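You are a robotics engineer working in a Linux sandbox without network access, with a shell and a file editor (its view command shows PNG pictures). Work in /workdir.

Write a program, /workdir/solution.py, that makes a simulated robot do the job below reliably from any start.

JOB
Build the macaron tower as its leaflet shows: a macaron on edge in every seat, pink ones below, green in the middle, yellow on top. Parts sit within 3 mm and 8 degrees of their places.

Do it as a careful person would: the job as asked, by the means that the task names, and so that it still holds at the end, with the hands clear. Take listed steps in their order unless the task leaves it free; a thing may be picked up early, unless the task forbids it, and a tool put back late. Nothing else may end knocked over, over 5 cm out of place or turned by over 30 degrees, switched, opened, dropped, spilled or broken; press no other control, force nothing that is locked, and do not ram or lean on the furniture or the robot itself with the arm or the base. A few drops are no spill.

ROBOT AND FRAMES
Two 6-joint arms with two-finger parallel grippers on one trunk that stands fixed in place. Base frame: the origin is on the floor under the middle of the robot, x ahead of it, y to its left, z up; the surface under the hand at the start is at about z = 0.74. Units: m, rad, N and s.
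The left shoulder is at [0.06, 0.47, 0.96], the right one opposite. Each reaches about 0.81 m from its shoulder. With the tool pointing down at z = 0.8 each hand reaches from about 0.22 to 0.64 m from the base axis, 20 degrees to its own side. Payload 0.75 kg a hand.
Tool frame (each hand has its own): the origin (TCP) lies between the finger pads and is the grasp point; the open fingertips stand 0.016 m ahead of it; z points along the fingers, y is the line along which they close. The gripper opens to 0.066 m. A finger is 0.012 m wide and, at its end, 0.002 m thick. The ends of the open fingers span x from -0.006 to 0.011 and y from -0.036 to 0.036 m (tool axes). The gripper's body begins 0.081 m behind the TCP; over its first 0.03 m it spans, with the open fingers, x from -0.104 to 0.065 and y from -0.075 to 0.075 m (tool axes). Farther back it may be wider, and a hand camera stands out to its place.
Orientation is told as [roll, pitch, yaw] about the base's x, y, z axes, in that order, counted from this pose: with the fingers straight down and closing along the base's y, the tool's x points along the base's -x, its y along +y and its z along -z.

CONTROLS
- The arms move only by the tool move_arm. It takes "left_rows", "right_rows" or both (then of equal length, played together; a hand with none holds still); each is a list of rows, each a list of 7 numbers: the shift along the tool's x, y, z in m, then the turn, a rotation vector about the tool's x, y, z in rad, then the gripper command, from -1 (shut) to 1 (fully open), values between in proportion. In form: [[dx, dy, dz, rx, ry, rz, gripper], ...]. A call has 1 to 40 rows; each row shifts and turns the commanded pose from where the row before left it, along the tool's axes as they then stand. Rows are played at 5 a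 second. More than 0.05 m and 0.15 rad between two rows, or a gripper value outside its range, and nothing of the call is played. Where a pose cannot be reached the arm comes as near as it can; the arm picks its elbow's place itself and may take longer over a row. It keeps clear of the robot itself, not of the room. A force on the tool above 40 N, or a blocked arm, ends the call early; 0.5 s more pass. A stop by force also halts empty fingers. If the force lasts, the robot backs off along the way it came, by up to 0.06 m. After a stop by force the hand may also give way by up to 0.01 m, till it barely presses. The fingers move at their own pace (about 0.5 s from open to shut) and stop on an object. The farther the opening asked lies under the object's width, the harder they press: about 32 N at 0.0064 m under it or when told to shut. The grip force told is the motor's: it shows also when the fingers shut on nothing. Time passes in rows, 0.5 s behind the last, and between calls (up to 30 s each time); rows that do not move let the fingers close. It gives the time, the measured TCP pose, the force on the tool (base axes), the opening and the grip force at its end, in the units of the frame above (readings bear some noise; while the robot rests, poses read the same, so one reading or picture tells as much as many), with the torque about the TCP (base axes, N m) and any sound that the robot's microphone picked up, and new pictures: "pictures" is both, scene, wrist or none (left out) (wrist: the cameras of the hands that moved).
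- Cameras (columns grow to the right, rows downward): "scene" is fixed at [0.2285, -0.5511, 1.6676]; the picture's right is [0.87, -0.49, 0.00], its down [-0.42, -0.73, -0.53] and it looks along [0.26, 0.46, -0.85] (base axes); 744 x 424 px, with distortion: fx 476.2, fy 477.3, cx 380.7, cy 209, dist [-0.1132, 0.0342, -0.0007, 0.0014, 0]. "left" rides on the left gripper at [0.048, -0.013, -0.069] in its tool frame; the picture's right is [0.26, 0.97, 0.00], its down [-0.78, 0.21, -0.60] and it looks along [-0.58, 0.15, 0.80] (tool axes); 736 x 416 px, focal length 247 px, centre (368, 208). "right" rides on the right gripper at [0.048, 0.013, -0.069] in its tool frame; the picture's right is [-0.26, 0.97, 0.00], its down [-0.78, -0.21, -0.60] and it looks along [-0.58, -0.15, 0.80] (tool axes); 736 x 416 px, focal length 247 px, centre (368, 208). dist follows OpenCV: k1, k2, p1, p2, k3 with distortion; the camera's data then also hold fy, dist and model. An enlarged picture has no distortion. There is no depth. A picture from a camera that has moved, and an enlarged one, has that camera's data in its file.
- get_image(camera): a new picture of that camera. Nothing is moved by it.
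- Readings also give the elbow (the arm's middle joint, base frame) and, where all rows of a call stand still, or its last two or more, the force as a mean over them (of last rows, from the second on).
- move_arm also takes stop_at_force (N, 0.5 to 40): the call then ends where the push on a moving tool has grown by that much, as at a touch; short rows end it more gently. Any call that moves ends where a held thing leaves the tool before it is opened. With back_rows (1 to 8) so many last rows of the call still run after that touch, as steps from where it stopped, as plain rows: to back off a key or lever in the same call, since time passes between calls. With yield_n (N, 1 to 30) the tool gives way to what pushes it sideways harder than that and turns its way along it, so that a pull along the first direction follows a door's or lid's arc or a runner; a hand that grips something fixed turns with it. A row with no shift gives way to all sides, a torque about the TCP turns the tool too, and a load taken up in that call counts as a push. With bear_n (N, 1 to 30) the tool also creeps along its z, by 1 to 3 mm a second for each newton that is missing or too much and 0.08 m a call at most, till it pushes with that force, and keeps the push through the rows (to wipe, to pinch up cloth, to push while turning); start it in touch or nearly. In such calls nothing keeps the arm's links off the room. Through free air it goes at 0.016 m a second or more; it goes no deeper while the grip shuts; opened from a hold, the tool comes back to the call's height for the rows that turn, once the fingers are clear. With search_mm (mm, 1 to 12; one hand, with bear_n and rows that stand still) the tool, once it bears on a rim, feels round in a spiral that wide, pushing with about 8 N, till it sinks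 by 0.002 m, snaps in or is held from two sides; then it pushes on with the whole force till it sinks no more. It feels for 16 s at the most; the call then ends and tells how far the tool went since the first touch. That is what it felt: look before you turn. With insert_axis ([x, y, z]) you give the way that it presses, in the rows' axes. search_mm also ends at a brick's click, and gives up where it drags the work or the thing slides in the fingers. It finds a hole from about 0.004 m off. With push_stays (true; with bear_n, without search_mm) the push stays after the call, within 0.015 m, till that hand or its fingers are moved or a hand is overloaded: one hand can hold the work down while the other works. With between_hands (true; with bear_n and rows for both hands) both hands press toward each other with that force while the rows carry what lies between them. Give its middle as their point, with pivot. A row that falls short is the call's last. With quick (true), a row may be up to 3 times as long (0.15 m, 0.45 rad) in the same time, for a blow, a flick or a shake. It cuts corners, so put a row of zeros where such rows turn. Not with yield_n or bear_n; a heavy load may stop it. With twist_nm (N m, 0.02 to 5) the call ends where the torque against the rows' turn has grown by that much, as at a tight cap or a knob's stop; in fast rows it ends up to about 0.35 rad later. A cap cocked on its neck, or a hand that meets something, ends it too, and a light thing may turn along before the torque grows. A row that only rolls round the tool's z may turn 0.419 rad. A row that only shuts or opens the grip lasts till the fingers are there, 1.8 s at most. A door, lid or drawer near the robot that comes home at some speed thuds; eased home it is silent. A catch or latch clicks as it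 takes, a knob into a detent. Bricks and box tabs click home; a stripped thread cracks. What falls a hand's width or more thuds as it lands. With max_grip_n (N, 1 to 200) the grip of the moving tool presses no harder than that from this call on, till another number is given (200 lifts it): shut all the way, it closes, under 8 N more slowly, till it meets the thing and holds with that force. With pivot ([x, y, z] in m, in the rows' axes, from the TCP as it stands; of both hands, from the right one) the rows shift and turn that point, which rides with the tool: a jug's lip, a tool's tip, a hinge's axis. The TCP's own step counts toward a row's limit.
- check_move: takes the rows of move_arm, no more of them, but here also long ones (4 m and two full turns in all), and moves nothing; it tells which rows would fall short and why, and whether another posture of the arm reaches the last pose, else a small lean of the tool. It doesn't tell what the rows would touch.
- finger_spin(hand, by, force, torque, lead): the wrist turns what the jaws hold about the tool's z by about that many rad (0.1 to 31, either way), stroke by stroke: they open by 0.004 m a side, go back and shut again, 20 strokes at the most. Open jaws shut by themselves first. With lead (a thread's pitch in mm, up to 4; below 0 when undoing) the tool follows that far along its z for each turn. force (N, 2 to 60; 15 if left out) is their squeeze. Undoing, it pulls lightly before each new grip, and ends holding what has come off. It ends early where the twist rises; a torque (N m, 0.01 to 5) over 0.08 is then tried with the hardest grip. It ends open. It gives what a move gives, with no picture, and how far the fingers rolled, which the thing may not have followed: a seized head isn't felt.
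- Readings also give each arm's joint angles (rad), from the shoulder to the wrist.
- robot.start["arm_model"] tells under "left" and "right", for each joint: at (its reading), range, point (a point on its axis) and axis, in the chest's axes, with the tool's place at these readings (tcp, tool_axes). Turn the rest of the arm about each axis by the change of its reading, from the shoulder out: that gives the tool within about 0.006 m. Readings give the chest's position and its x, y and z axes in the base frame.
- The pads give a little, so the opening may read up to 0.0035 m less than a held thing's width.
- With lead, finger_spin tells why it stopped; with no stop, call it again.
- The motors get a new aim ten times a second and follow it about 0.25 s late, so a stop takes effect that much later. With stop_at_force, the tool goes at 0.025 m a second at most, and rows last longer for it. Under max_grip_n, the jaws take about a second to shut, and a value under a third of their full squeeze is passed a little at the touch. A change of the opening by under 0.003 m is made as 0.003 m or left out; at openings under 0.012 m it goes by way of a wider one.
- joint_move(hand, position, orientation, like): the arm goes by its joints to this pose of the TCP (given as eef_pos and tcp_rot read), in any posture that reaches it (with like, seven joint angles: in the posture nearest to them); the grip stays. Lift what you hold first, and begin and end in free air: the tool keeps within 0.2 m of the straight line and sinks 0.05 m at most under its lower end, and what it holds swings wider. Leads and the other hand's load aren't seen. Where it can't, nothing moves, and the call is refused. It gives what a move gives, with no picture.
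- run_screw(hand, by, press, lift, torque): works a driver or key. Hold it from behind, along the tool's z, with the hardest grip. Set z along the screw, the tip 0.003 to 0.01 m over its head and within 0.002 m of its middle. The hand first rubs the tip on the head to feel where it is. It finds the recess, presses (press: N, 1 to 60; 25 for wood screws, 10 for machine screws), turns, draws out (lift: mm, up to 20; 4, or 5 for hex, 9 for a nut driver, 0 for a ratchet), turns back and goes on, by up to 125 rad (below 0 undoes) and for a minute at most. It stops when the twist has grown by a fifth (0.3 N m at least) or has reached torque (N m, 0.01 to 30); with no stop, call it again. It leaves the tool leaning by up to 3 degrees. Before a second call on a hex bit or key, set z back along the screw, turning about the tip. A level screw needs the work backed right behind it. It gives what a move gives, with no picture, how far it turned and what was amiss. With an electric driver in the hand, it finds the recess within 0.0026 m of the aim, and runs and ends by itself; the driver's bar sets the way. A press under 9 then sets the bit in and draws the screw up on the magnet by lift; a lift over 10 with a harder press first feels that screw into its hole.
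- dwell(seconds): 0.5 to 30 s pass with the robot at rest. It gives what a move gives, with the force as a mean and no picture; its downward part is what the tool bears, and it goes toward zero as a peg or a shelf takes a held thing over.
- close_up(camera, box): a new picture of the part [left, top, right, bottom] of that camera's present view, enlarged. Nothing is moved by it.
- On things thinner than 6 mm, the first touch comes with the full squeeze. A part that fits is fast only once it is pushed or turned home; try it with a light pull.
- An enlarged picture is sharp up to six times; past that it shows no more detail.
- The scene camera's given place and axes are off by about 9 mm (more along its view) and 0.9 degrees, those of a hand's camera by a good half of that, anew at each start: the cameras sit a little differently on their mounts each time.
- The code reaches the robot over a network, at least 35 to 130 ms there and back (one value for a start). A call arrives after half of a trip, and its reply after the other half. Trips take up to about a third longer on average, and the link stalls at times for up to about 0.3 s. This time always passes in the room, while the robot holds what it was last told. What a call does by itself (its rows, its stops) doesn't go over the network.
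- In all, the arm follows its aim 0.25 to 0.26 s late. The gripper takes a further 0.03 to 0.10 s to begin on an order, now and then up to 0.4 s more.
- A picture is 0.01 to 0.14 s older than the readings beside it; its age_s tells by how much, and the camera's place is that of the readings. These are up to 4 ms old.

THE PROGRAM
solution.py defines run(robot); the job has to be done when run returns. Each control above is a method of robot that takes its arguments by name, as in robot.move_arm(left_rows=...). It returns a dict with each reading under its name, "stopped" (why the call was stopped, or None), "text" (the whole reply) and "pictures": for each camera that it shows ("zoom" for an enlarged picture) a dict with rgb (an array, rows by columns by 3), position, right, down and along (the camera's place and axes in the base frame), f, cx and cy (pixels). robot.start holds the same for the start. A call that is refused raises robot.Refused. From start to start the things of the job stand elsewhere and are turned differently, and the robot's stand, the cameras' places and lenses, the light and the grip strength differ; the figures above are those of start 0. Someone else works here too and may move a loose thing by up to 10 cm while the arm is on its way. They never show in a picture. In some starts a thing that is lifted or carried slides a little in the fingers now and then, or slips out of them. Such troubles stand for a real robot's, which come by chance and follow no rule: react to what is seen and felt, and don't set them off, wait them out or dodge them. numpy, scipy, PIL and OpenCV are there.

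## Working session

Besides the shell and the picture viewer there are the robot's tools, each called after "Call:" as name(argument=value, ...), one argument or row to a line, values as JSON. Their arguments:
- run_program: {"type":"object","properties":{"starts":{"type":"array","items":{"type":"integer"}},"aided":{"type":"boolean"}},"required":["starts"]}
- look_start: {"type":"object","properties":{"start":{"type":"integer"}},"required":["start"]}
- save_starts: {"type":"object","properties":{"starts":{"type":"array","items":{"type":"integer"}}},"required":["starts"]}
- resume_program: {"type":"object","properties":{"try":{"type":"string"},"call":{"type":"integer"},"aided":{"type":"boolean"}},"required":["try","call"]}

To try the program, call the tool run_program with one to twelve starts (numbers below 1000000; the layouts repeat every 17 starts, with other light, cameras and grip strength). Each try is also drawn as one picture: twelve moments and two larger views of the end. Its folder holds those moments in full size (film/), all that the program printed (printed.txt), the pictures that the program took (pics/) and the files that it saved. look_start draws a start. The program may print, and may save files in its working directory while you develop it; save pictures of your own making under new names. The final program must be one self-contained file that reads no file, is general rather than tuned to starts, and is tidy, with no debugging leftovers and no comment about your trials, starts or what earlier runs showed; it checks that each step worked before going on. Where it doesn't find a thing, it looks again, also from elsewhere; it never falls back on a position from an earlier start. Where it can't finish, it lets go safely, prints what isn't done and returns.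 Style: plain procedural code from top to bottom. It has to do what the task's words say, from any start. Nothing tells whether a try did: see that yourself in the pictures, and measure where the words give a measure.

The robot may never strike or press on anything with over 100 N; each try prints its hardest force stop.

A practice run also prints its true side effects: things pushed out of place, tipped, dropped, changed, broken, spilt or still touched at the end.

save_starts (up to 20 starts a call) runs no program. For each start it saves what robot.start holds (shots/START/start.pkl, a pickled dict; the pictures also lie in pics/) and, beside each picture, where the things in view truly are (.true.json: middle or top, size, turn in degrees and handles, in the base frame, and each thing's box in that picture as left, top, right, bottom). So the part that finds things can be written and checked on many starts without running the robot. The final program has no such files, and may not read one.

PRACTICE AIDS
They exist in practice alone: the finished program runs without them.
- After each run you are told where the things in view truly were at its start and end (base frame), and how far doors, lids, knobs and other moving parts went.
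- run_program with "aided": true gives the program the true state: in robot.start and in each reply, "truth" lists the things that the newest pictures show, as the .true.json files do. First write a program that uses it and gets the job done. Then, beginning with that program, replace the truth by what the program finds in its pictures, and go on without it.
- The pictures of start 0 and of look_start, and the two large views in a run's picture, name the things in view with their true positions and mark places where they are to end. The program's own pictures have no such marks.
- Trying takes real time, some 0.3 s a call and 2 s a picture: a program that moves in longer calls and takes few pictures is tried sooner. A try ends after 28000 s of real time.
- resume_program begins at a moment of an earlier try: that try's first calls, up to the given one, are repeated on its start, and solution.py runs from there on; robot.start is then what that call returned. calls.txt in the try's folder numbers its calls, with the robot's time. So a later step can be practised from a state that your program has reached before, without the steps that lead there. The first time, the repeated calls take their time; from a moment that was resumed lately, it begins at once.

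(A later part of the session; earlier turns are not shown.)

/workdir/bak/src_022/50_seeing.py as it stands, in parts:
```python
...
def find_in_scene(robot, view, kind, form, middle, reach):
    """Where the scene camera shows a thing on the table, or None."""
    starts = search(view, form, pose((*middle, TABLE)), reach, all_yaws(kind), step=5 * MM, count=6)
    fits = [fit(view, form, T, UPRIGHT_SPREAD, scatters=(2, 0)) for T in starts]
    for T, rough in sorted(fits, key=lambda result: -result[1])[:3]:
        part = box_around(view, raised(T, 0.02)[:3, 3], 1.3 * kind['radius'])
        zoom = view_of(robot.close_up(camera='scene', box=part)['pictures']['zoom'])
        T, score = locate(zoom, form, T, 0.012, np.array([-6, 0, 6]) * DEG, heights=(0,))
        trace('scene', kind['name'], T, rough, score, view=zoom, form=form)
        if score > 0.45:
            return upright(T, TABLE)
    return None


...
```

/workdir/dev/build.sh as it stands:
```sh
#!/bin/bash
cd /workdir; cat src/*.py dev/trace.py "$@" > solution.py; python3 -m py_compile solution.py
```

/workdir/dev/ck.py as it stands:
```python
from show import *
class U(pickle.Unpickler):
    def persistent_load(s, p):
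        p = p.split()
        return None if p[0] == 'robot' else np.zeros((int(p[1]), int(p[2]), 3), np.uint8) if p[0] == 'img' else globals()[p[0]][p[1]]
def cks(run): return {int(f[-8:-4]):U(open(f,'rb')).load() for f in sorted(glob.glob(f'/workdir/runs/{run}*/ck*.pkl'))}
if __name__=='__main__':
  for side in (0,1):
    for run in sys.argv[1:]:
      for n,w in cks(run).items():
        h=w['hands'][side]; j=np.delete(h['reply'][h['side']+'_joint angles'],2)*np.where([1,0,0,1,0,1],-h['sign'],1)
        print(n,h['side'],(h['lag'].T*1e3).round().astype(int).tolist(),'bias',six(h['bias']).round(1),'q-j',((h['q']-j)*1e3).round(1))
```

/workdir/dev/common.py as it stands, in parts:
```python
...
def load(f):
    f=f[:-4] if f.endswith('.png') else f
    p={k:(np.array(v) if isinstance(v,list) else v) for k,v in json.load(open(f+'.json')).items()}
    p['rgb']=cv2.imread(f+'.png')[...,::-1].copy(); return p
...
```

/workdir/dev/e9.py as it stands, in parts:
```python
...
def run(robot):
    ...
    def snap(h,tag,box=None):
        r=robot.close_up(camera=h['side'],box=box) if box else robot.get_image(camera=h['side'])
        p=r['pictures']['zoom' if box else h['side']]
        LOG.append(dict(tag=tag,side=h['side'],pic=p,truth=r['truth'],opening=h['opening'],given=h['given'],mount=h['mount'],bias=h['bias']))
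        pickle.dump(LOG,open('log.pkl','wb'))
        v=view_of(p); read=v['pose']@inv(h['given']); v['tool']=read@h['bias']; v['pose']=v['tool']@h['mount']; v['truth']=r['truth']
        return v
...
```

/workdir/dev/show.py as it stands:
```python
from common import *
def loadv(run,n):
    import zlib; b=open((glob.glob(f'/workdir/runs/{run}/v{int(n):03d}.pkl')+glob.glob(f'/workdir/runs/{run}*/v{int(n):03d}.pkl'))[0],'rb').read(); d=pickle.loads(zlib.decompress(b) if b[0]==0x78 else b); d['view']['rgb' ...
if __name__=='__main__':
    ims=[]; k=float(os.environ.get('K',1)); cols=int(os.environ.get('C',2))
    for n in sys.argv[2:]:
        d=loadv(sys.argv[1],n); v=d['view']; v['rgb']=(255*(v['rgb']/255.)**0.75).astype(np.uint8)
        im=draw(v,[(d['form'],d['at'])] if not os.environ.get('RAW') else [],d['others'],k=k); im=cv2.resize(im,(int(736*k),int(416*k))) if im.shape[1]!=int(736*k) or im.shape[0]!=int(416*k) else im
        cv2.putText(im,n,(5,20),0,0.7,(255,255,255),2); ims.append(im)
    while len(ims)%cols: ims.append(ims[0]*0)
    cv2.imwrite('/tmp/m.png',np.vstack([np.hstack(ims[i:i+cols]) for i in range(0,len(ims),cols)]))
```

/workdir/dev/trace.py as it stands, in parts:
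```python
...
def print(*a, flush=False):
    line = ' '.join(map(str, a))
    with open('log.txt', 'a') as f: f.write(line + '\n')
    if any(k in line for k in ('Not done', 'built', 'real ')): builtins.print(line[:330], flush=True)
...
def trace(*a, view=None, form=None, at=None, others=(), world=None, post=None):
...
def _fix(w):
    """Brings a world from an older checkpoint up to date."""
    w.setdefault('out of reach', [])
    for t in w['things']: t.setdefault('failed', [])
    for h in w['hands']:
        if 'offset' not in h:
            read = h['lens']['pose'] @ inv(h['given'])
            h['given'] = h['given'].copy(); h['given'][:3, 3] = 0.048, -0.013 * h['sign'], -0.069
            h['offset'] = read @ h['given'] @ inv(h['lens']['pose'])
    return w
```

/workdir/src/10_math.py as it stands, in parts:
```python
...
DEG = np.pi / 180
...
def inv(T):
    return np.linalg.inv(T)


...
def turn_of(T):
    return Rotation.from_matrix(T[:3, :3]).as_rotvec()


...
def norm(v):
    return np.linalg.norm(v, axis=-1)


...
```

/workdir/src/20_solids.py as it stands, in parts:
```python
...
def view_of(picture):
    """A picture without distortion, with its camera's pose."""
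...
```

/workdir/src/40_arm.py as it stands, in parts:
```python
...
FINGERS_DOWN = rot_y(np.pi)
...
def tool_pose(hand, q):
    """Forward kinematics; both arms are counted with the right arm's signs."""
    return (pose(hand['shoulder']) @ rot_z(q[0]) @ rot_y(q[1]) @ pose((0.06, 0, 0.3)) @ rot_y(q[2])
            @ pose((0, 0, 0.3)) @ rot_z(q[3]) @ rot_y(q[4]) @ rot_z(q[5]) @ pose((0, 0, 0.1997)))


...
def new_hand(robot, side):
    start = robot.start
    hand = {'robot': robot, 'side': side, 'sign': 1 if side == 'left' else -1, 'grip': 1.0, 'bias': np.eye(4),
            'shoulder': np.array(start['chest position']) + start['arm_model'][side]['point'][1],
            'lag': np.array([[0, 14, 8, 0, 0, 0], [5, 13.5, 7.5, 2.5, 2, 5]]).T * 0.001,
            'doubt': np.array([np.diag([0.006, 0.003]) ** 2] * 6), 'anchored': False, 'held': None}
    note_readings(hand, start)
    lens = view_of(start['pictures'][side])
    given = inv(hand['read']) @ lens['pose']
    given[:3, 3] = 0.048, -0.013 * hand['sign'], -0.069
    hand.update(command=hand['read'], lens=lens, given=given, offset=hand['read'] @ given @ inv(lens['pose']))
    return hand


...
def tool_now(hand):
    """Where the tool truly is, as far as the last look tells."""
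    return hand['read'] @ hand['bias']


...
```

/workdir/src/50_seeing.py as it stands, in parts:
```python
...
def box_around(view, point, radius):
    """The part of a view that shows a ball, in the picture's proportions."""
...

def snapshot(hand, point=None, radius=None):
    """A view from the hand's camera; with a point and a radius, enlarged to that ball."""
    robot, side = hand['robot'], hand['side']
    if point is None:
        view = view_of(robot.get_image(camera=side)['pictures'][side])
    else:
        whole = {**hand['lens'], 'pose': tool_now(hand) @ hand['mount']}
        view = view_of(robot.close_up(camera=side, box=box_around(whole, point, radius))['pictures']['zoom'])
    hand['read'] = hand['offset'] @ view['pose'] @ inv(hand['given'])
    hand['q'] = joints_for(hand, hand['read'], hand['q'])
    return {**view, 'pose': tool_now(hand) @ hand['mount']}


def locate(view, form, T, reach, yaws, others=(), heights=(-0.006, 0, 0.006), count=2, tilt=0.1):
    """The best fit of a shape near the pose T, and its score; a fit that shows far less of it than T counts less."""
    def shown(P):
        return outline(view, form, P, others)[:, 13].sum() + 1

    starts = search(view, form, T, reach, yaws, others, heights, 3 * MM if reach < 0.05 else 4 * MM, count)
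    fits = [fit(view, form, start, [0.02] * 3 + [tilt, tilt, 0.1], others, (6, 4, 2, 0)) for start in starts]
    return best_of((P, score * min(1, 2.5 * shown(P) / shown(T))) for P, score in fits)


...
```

```bash
cd /workdir/dev; cat > t_off.py <<'EOF'
from ck import *
for run in sorted(glob.glob('/workdir/runs/030_start*')):
    run=os.path.basename(run); C=cks(run)
    for side in (0,1):
        A=[];B=[];seen=set(); RR=[]
        for n,w in C.items():
            h=w['hands'][side]; r=h['reply']; s=h['side']
            T=np.eye(4); T[:3,:3]=Rotation.from_euler('xyz',r[s+'_tcp_rot']).as_matrix(); T[:3,3]=r[s+'_eef_pos']; T=T@FINGERS_DOWN
            d=(h['read']-T)[:3,3]*1e3
            if norm(d)<1e-6 or tuple(d) in seen: continue
            seen.add(tuple(d)); A.append(np.c_[T[:3,:3],np.eye(3)]); B.append(d); RR.append(turn_of(inv(T)@h['read'])/DEG)
        a=np.vstack(A); b=np.concatenate(B); x=np.linalg.solve(a.T@a+1e-3*np.eye(6),a.T@b)
        print(run[-2:],s[0],len(B),'rms %.2f'%np.sqrt((b**2).mean()*3),'after %.2f'%np.sqrt(((b-a@x)**2).mean()*3),'tool',x[:3].round(1),'world',x[3:].round(1),'offset',(h['offset'][:3,3]*1e3).round(1),'sum',(x[3:]-h['offset'][:3,3]*1e3).round(1),'rot',np.abs(RR).mean(0).round(2))
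EOF
python3 t_off.py
```

```text
25 l 10 rms 1.17 after 0.95 tool [-0.3  0.4  0.2] world [-0.3 -0.5  0.5] offset [ 0.2 -0.7  0.1] sum [-0.5  0.2  0.4] rot [0.04 0.07 0.05]
25 r 15 rms 0.46 after 0.32 tool [-0.2 -0.3 -0.9] world [-0.3  0.2 -1. ] offset [-0.9 -0.9 -0.5] sum [ 0.6  1.1 -0.5] rot [0.06 0.05 0.03]
26 l 14 rms 0.96 after 0.62 tool [-0.2  0.4 -0.7] world [-0.2 -0.6 -1. ] offset [-0.5  0.2 -0.1] sum [ 0.3 -0.8 -0.9] rot [0.05 0.07 0.05]
26 r 11 rms 0.80 after 0.62 tool [-0.4 -0.5 -1.1] world [-0.3  0.5 -1. ] offset [ 0.9  1.2 -0.6] sum [-1.2 -0.7 -0.4] rot [0.1  0.06 0.08]
27 l 15 rms 0.91 after 0.52 tool [-0.5  0.4 -0.8] world [-0.5 -0.3 -0.6] offset [-0.4  0.4 -0. ] sum [-0.1 -0.7 -0.6] rot [0.09 0.1  0.04]
27 r 11 rms 0.77 after 0.73 tool [-0.1 -0.1  0.2] world [-0.2  0.1  0.3] offset [ 1.1  0.7 -0.4] sum [-1.3 -0.7  0.7] rot [0.1  0.05 0.06]
28 l 14 rms 1.29 after 0.93 tool [-0.4  0.4 -0.6] world [-0.1 -0.6 -0.5] offset [-0.6  0.2 -0.1] sum [ 0.4 -0.9 -0.3] rot [0.08 0.08 0.06]
28 r 11 rms 0.83 after 0.48 tool [-0.3 -0.1 -0.1] world [-0.5  0.1  0.1] offset [ 0.8  1.5 -0.4] sum [-1.3 -1.4  0.5] rot [0.08 0.08 0.06]
29 l 14 rms 0.79 after 0.44 tool [-0.   0.4  0.3] world [-0.2 -0.6  0.5] offset [-0.8 -1.1  0. ] sum [0.5 0.5 0.4] rot [0.06 0.05 0.04]
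29 r 11 rms 0.72 after 0.51 tool [-0.3 -0.2 -1.1] world [ 0.1  0.2 -0.9] offset [-1.7  0.8 -0.5] sum [ 1.8 -0.6 -0.5] rot [0.06 0.07 0.04]
30 l 14 rms 0.91 after 0.46 tool [-0.3  0.3 -0.9] world [-0.5 -0.3 -0.5] offset [-1.1 -0.1  0.3] sum [ 0.7 -0.2 -0.7] rot [0.05 0.08 0.05]
30 r 11 rms 0.86 after 0.56 tool [-0.2 -0.4 -1. ] world [-0.6  0.2 -0.6] offset [-0.4  1.7 -0.5] sum [-0.2 -1.5 -0.1] rot [0.07 0.07 0.06]
31 l 14 rms 1.01 after 0.62 tool [-0.3  0.3 -0.1] world [-0.6 -0.4 -0. ] offset [-0.5  0.5  0.1] sum [-0.1 -0.9 -0.1] rot [0.07 0.1  0.07]
31 r 11 rms 0.86 after 0.60 tool [-0.5 -0.1 -0.6] world [-0.2  0.2 -0.4] offset [ 1.4  0.9 -0.5] sum [-1.6 -0.7  0.1] rot [0.14 0.11 0.04]
32 l 13 rms 2.20 after 0.64 tool [-1.4  0.7  0. ] world [-1.2 -0.8  0.6] offset [-1.6 -1.7  1.8] sum [ 0.4  0.8 -1.2] rot [0.06 0.06 0.07]
32 r 12 rms 0.95 after 0.47 tool [-0.2 -0.4 -0. ] world [-0.4  0.8  0.3] offset [-2.1  0.8 -0.4] sum [ 1.7 -0.   0.7] rot [0.05 0.03 0.06]
```

```bash
cd /workdir/dev && cat > t_off2.py <<'EOF'
from ck import *
for run,side in (('030_start32',0),('030_start32',1),('030_start28',0)):
    C=cks(run); seen=set(); print(run,side)
    for n,w in C.items():
        h=w['hands'][side]; r=h['reply']; s=h['side']
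        T=np.eye(4); T[:3,:3]=Rotation.from_euler('xyz',r[s+'_tcp_rot']).as_matrix(); T[:3,3]=r[s+'_eef_pos']; T=T@FINGERS_DOWN
        d=(h['read']-T)[:3,3]*1e3
        if norm(d)<1e-6 or tuple(d) in seen: continue
        seen.add(tuple(d)); raw=d-h['offset'][:3,3]*1e3
        j=np.delete(r[s+'_joint angles'],2)*np.where([1,0,0,1,0,1],-h['sign'],1)
        print(n,T[:3,3],(np.array(r[s+'_tcp_rot'])/DEG).round(),'d',d.round(1),'raw',raw.round(1),'raw tool',(T[:3,:3].T@raw).round(1),'fk-T',((tool_pose(h,j)-T)[:3,3]*1e3).round(1))
for k in range(17):
    st=pickle.load(open(f'/workdir/shots/{k}/start.pkl','rb')); out=[]
    for s in ('left','right'):
        T=np.eye(4); T[:3,:3]=Rotation.from_euler('xyz',st[s+'_tcp_rot']).as_matrix(); T[:3,3]=st[s+'_eef_pos']; T=T@FINGERS_DOWN
        out.append(six(inv(T)@view_of(st['pictures'][s])['pose']).round(1))
    print(k,*out,st['chest position'])
EOF
python3 t_off2.py
```

```text
030_start32 0
55 [0.33  0.035 0.954] [  0.  -0. -58.] d [-0.4 -1.4  0.3] raw [ 1.2  0.2 -1.5] raw tool [-0.4  1.2  1.5] fk-T [-0.  -0.1  0.1]
103 [0.368 0.066 0.833] [-12.   1. 161.] d [-2.6 -0.9  0.3] raw [-1.   0.7 -1.5] raw tool [-1.2 -0.   1.5] fk-T [ 0.3 -0.1 -0.3]
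158 [0.318 0.065 0.833] [  -8.    1. -158.] d [-1.9 -2.1  0.7] raw [-0.3 -0.4 -1.1] raw tool [-0.5  0.4  1. ] fk-T [ 0.6 -0.6 -0. ]
222 [0.409 0.03  0.832] [ 12.  -1. -57.] d [ 0.2 -1.5  0.6] raw [ 1.9  0.2 -1.2] raw tool [-0.8  1.4  1.6] fk-T [ 0.4 -0.3 -0.1]
295 [0.287 0.038 0.832] [11. -1. 63.] d [-1.1  0.6  1. ] raw [ 0.5  2.3 -0.8] raw tool [-2.2  0.4  0.9] fk-T [ 0.4  0.2 -0.4]
361 [ 0.415 -0.006  0.831] [-10.  10.  81.] d [-1.8  0.7 -0.2] raw [-0.2  2.3 -2. ] raw tool [-2.6  0.8  1.5] fk-T [ 0.3  0.3 -0.7]
397 [0.336 0.031 0.947] [ -0.   1. -59.] d [-0.  -1.7  0.3] raw [ 1.6 -0.1 -1.5] raw tool [-0.9  1.3  1.5] fk-T [-0.4 -0.7  0.1]
501 [0.334 0.045 0.887] [ -11.    1. -169.] d [-2.3 -1.8  0.7] raw [-0.6 -0.2 -1.1] raw tool [-0.7  0.3  1. ] fk-T [ 0.3 -0.2  0.1]
570 [0.387 0.025 0.889] [ 12.  -1. -47.] d [ 0.2 -1.2  0.4] raw [ 1.9  0.5 -1.4] raw tool [-0.9  1.4  1.7] fk-T [ 0.1 -0.4 -0.8]
640 [0.305 0.018 0.89 ] [10. -1. 74.] d [-1.6  1.   0.8] raw [ 0.   2.7 -1. ] raw tool [-2.6  0.5  1.1] fk-T [-0.   0.  -0.3]
722 [0.217 0.216 0.975] [  0.   1. -59.] d [ 0.4 -2.9  1.9] raw [ 2.  -1.2  0.1] raw tool [-2.1  1.1 -0.1] fk-T [ 0.4  0.  -0.3]
795 [0.357 0.033 0.944] [-1.  4. 73.] d [-1.8  0.7  0.4] raw [-0.2  2.3 -1.4] raw tool [-2.3  0.9  1.2] fk-T [-0.4 -0.3 -0. ]
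832 [0.333 0.027 1.041] [ -0.   0. -59.] d [ 0.2 -1.2  0.1] raw [ 1.8  0.5 -1.7] raw tool [-0.6  1.8  1.7] fk-T [-0.  -0.3 -0.5]
030_start32 1
24 [ 0.444 -0.26   0.948] [-0.  0. 29.] d [-0.   0.2 -0.1] raw [ 2.1 -0.6  0.3] raw tool [-1.5 -1.5 -0.3] fk-T [ 0.4  0.3 -0.3]
191 [ 0.353 -0.07   0.835] [-11.   0.   4.] d [0.1 1.  1.3] raw [2.2 0.2 1.7] raw tool [-2.2 -0.3 -1.7] fk-T [ 0.1 -0.1 -1.1]
253 [ 0.305 -0.053  0.83 ] [  9.   0. 143.] d [-0.2  1.2  0.1] raw [1.9 0.4 0.5] raw tool [ 1.3 -1.4 -0.7] fk-T [1. 0. 0.]
326 [ 0.398 -0.052  0.832] [-6.  2. 45.] d [-0.   0.7  0.4] raw [ 2.1 -0.1  0.7] raw tool [-1.4 -1.6 -0.6] fk-T [ 0.4  0.2 -0.6]
393 [ 0.283 -0.011  0.834] [  9.   1. 103.] d [-0.1  1.1  0.1] raw [2.  0.3 0.5] raw tool [ 0.2 -1.9 -0.8] fk-T [0.5 0.9 0.2]
449 [ 0.221 -0.21   0.909] [ 0.  0. 58.] d [-0.1  1.3  0.4] raw [2.  0.5 0.7] raw tool [-1.5 -1.4 -0.8] fk-T [0.4 0.4 0.4]
532 [ 0.363 -0.045  0.888] [-10.   1.  15.] d [-0.2  0.3  0.4] raw [ 1.9 -0.5  0.8] raw tool [-1.7 -1.1 -0.6] fk-T [-0.   0.7 -0.5]
605 [ 0.315 -0.03   0.886] [-11. -11. -43.] d [-0.7  0.2  0.1] raw [ 1.5 -0.6  0.5] raw tool [-1.5  0.5 -0.3] fk-T [ 0.2  0.6 -0.1]
672 [ 0.392 -0.018  0.886] [-10.  -7.  76.] d [0.2 0.7 0.4] raw [ 2.3 -0.1  0.7] raw tool [-0.6 -2.4 -0.2] fk-T [ 1.   0.4 -0.2]
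675 [ 0.336 -0.027  0.975] [ 0. -0. 58.] d [-0.1  0.4  0.1] raw [ 2.  -0.4  0.4] raw tool [-0.7 -1.9 -0.4] fk-T [ 0.2 -0.1 -0.1]
757 [ 0.36  -0.025  0.941] [  8. -11. -46.] d [-0.5  0.1  0.4] raw [ 1.6 -0.7  0.7] raw tool [-1.7  0.7 -0.3] fk-T [ 0.2 -0.  -1.4]
828 [ 0.325 -0.006  0.938] [-2. -7. 14.] d [0.2 0.7 0.6] raw [ 2.3 -0.1  1. ] raw tool [-2.3 -0.7 -0.7] fk-T [ 0.5  0.7 -0.2]
030_start28 0
46 [0.328 0.04  0.954] [ -0.  -0. -58.] d [ 0.3 -0.3 -0.3] raw [ 0.9 -0.6 -0.2] raw tool [-0.9  0.5  0.2] fk-T [ 0.5  0.  -1. ]
78 [0.359 0.075 0.832] [ 11.  -1. -11.] d [-0.3 -0.3 -0.1] raw [ 0.3 -0.6  0. ] raw tool [-0.4 -0.5 -0.1] fk-T [ 0.2 -0.9 -0.3]
108 [0.31  0.071 0.832] [  -8.    0. -151.] d [-0.3 -0.9 -0.3] raw [ 0.3 -1.1 -0.2] raw tool [-0.2  1.1  0. ] fk-T [ 0.  -0.2 -0.8]
186 [0.396 0.048 0.83 ] [ 12.  -1. -51.] d [ 0.3 -0.6  0.1] raw [ 0.9 -0.8  0.2] raw tool [-1.2  0.2 -0.1] fk-T [ 0.1 -0.7 -0.4]
250 [0.275 0.033 0.833] [  -8.   -0. -111.] d [ 0.3 -1.  -0.2] raw [ 0.9 -1.2 -0.1] raw tool [-0.8  1.3 -0. ] fk-T [ 0.6 -0.5 -0.9]
325 [0.411 0.006 0.834] [-9.  1. 89.] d [-0.7 -0.2 -0.2] raw [-0.1 -0.4 -0. ] raw tool [0.4 0.1 0. ] fk-T [ 0.5 -0.1 -0.6]
367 [0.325 0.042 0.945] [ -0.   1. -59.] d [ 0.7 -0.9 -0.2] raw [ 1.3 -1.1 -0.1] raw tool [-1.6  0.5  0. ] fk-T [ 0.3 -0.3 -0.4]
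461 [0.331 0.052 0.885] [ -11.  -10. -160.] d [-0.  -0.9 -0.1] raw [ 0.6 -1.1 -0. ] raw tool [ 0.2  1.2 -0.2] fk-T [ 1.2 -0.1 -0.8]
520 [0.372 0.039 0.888] [ 12.  -1. -41.] d [ 0.4 -0.7  1. ] raw [ 0.9 -0.9  1.1] raw tool [-1.3  0.1 -1.1] fk-T [ 0.1 -0.  -0.2]
588 [0.296 0.011 0.893] [ -10.   -0. -101.] d [ 0.2 -1.  -0. ] raw [ 0.8 -1.3  0.1] raw tool [-1.1  1.  -0.3] fk-T [ 0.2 -0.1 -0.6]
630 [0.32  0.039 0.973] [  0.   1. -58.] d [ 0.3 -0.2 -0.4] raw [ 0.9 -0.4 -0.2] raw tool [-0.8  0.5  0.2] fk-T [ 0.3  0.1 -0.9]
683 [0.212 0.224 0.973] [  0.   1. -58.] d [ 0.9 -2.7  2.4] raw [ 1.5 -2.9  2.5] raw tool [-3.2 -0.3 -2.6] fk-T [ 0.6 -0.1 -0.6]
761 [0.347 0.039 0.94 ] [ 1.  4. 78.] d [-0.7 -0.2 -0. ] raw [-0.1 -0.4  0.1] raw tool [ 0.4  0.  -0. ] fk-T [ 0.5 -0.5  0. ]
798 [0.33  0.04  1.044] [  0.   0. -58.] d [ 0.2 -0.6 -0.2] raw [ 0.8 -0.8 -0.1] raw tool [-1.1  0.2  0.1] fk-T [-0.2 -0.6  0.2]
0 [ 46.8 -12.4 -68.9 -31.2 -23.9  72.4] [ 47.1  11.1 -69.5 -25.8 -33.3 100.8] [-0.0001, -0.0002, 0.9601]
1 [ 47.7 -11.8 -68.8 -31.1 -24.   72.4] [ 46.3  12.8 -69.  -25.6 -33.3 100.8] [-0.0002, 0.0001, 0.96]
2 [ 47.5 -12.1 -69.  -31.1 -24.   72.5] [ 46.8  12.1 -69.5 -25.6 -33.4 100.7] [-0.0001, -0.0003, 0.9601]
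3 [ 46.9 -12.7 -68.7 -31.1 -24.1  72.4] [ 47.4  11.5 -69.4 -25.6 -33.4 100.7] [0.0002, -0.0001, 0.9599]
4 [ 48.4 -12.9 -69.  -31.3 -23.9  72.5] [ 48.5  13.9 -69.5 -25.7 -33.3 100.9] [0.0001, 0.0001, 0.96]
5 [ 47.5 -13.1 -68.9 -31.1 -23.9  72.5] [ 49.1  12.4 -69.2 -25.6 -33.3 100.9] [-0.0001, 0.0001, 0.96]
6 [ 47.2 -12.  -69.1 -31.2 -24.   72.4] [ 46.9  12.5 -69.1 -25.7 -33.3 100.7] [-0.0001, -0.0001, 0.9599]
7 [ 47.8 -13.6 -68.8 -31.2 -23.9  72.5] [ 49.6  12.3 -69.4 -25.7 -33.3 100.8] [-0.0001, 0.0, 0.96]
8 [ 47.4 -12.1 -69.1 -31.1 -24.2  72.5] [ 47.   11.9 -69.2 -25.6 -33.6 100.8] [0.0002, 0.0001, 0.96]
9 [ 48.4 -12.9 -69.  -31.  -23.9  72.4] [ 48.6  13.3 -69.3 -25.7 -33.3 100.8] [-0.0, -0.0001, 0.9601]
10 [ 47.4 -12.4 -68.7 -31.2 -24.   72.5] [ 46.8  11.5 -69.7 -25.7 -33.4 100.8] [0.0001, -0.0002, 0.9599]
11 [ 47.9 -12.3 -68.6 -31.2 -23.9  72.4] [ 46.5  13.4 -69.4 -25.8 -33.4 100.8] [-0.0002, -0.0, 0.9599]
12 [ 47.2 -12.7 -69.  -31.2 -23.9  72.5] [ 47.7  11.5 -69.2 -25.7 -33.4 100.8] [-0.0001, -0.0004, 0.96]
13 [ 47.1 -12.5 -68.9 -31.1 -24.   72.4] [ 47.5  11.4 -69.2 -25.6 -33.3 100.9] [-0.0001, 0.0001, 0.9599]
14 [ 47.  -13.5 -69.1 -31.1 -24.   72.3] [ 48.3  11.1 -69.2 -25.6 -33.5 100.7] [-0.0001, 0.0001, 0.9601]
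15 [ 48.4 -13.1 -69.  -31.2 -24.   72.4] [ 49.2  13.7 -69.  -25.6 -33.3 100.8] [0.0, 0.0001, 0.9601]
16 [ 47.3 -13.1 -69.  -31.1 -24.   72.3] [ 48.4  11.4 -69.4 -25.6 -33.4 100.7] [0.0003, 0.0, 0.9598]
```

```bash
cd /workdir && python3 - <<'EOF'
p='/workdir/src/40_arm.py'; s=open(p).read()
s=s.replace('''    lens = view_of(start['pictures'][side])
    given = inv(hand['read']) @ lens['pose']
    given[:3, 3] = 0.048, -0.013 * hand['sign'], -0.069
    hand.update(command=hand['read'], lens=lens, given=given, offset=hand['read'] @ given @ inv(lens['pose']))
''','''    lens = view_of(start['pictures'][side])
    hand.update(command=hand['read'], lens=lens, given=inv(hand['read']) @ lens['pose'])
''')
open(p,'w').write(s)
p='/workdir/src/50_seeing.py'; s=open(p).read()
old=s[s.index('def snapshot('):s.index('def locate(')]
new='''def snapshot(hand, point=None, radius=None):
    """A view from the hand's camera; with a point and a radius, enlarged to that ball."""
    robot, side, camera = hand['robot'], hand['side'], tool_now(hand) @ hand['mount']
    if point is None:
        picture = robot.get_image(camera=side)['pictures'][side]
    else:
        box = box_around({**hand['lens'], 'pose': camera}, point, radius)
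        picture = robot.close_up(camera=side, box=box)['pictures']['zoom']
    return {**view_of(picture), 'pose': camera}


'''
s=s.replace(old,new.replace('box = box_around','part = box_around').replace('box=box)','box=part)'))
open(p,'w').write(s)
p='/workdir/dev/trace.py'; s=open(p).read()
s=s[:s.index("    for h in w['hands']:\n        if 'offset'")]+"    return w\n"
open(p,'w').write(s)
EOF
grep -n "offset'" src/*.py; dev/build.sh; python3 - <<'EOF'
import json,glob
for f in sorted(glob.glob('/workdir/runs/030_start32/pics/*zoom*.json'))[8:11]+sorted(glob.glob('/workdir/runs/030_start32/pics/*.json'))[28:36]: print(f[-18:],open(f).read())
EOF
```

```text
pics/470_zoom.json {"position": [0.1871, -0.2437, 0.9787], "right": [-0.6824, 0.7309, 0.0016], "down": [0.5906, 0.5501, 0.5904], "along": [0.4306, 0.4038, -0.8071], "f": 647.1, "cx": 220.2, "cy": 23.5, "age_s": 0.023}
pics/477_zoom.json {"position": [0.1871, -0.2436, 0.9787], "right": [-0.6825, 0.7308, 0.0015], "down": [0.5904, 0.5502, 0.5905], "along": [0.4308, 0.4039, -0.807], "f": 647.8, "cx": 220.0, "cy": 24.7, "age_s": 0.026}
pics/486_zoom.json {"position": [0.187, -0.2433, 0.9787], "right": [-0.6828, 0.7307, 0.0014], "down": [0.5902, 0.5504, 0.5905], "along": [0.4307, 0.404, -0.807], "f": 650.1, "cx": 220.8, "cy": 24.0, "age_s": 0.045}
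pics/098_left.json {"position": [0.4114, 0.0515, 0.8897], "right": [-0.0631, -0.9798, -0.1895], "down": [-0.8498, -0.0468, 0.525], "along": [-0.5232, 0.1941, -0.8297], "f": 247.3, "cx": 368.0, "cy": 208.0, "age_s": 0.025}
pics/106_left.json {"position": [0.4126, 0.0517, 0.8917], "right": [-0.0616, -0.9823, -0.177], "down": [-0.8461, -0.0427, 0.5313], "along": [-0.5295, 0.1825, -0.8285], "f": 247.3, "cx": 368.0, "cy": 208.0, "age_s": 0.054}
pics/114_left.json {"position": [0.4107, 0.0519, 0.8895], "right": [-0.066, -0.9793, -0.1911], "down": [-0.8467, -0.0463, 0.53], "along": [-0.528, 0.1967, -0.8262], "f": 247.3, "cx": 368.0, "cy": 208.0, "age_s": 0.042}
pics/117_left.json {"position": [0.4113, 0.0525, 0.8897], "right": [-0.0619, -0.9809, -0.1847], "down": [-0.8469, -0.0463, 0.5297], "along": [-0.5281, 0.1892, -0.8278], "f": 247.3, "cx": 368.0, "cy": 208.0, "age_s": 0.036}
pics/120_left.json {"position": [0.4113, 0.0517, 0.8907], "right": [-0.0645, -0.9811, -0.1825], "down": [-0.8469, -0.043, 0.53], "along": [-0.5279, 0.1888, -0.8281], "f": 247.3, "cx": 368.0, "cy": 208.0, "age_s": 0.053}
pics/127_left.json {"position": [0.4103, 0.0493, 0.9029], "right": [-0.0656, -0.9778, -0.1991], "down": [-0.8484, -0.0504, 0.527], "along": [-0.5253, 0.2035, -0.8262], "f": 247.3, "cx": 368.0, "cy": 208.0, "age_s": 0.041}
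pics/131_left.json {"position": [0.3372, 0.3366, 0.959], "right": [0.1118, 0.9937, -0.0015], "down": [0.791, -0.0881, 0.6054], "along": [0.6014, -0.0688, -0.7959], "f": 247.3, "cx": 368.0, "cy": 208.0, "age_s": 0.048}
pics/133_left.json {"position": [0.3375, 0.3377, 0.8816], "right": [0.0895, 0.9959, 0.0168], "down": [0.7967, -0.0817, 0.5989], "along": [0.5978, -0.0402, -0.8007], "f": 247.3, "cx": 368.0, "cy": 208.0, "age_s": 0.025}
```

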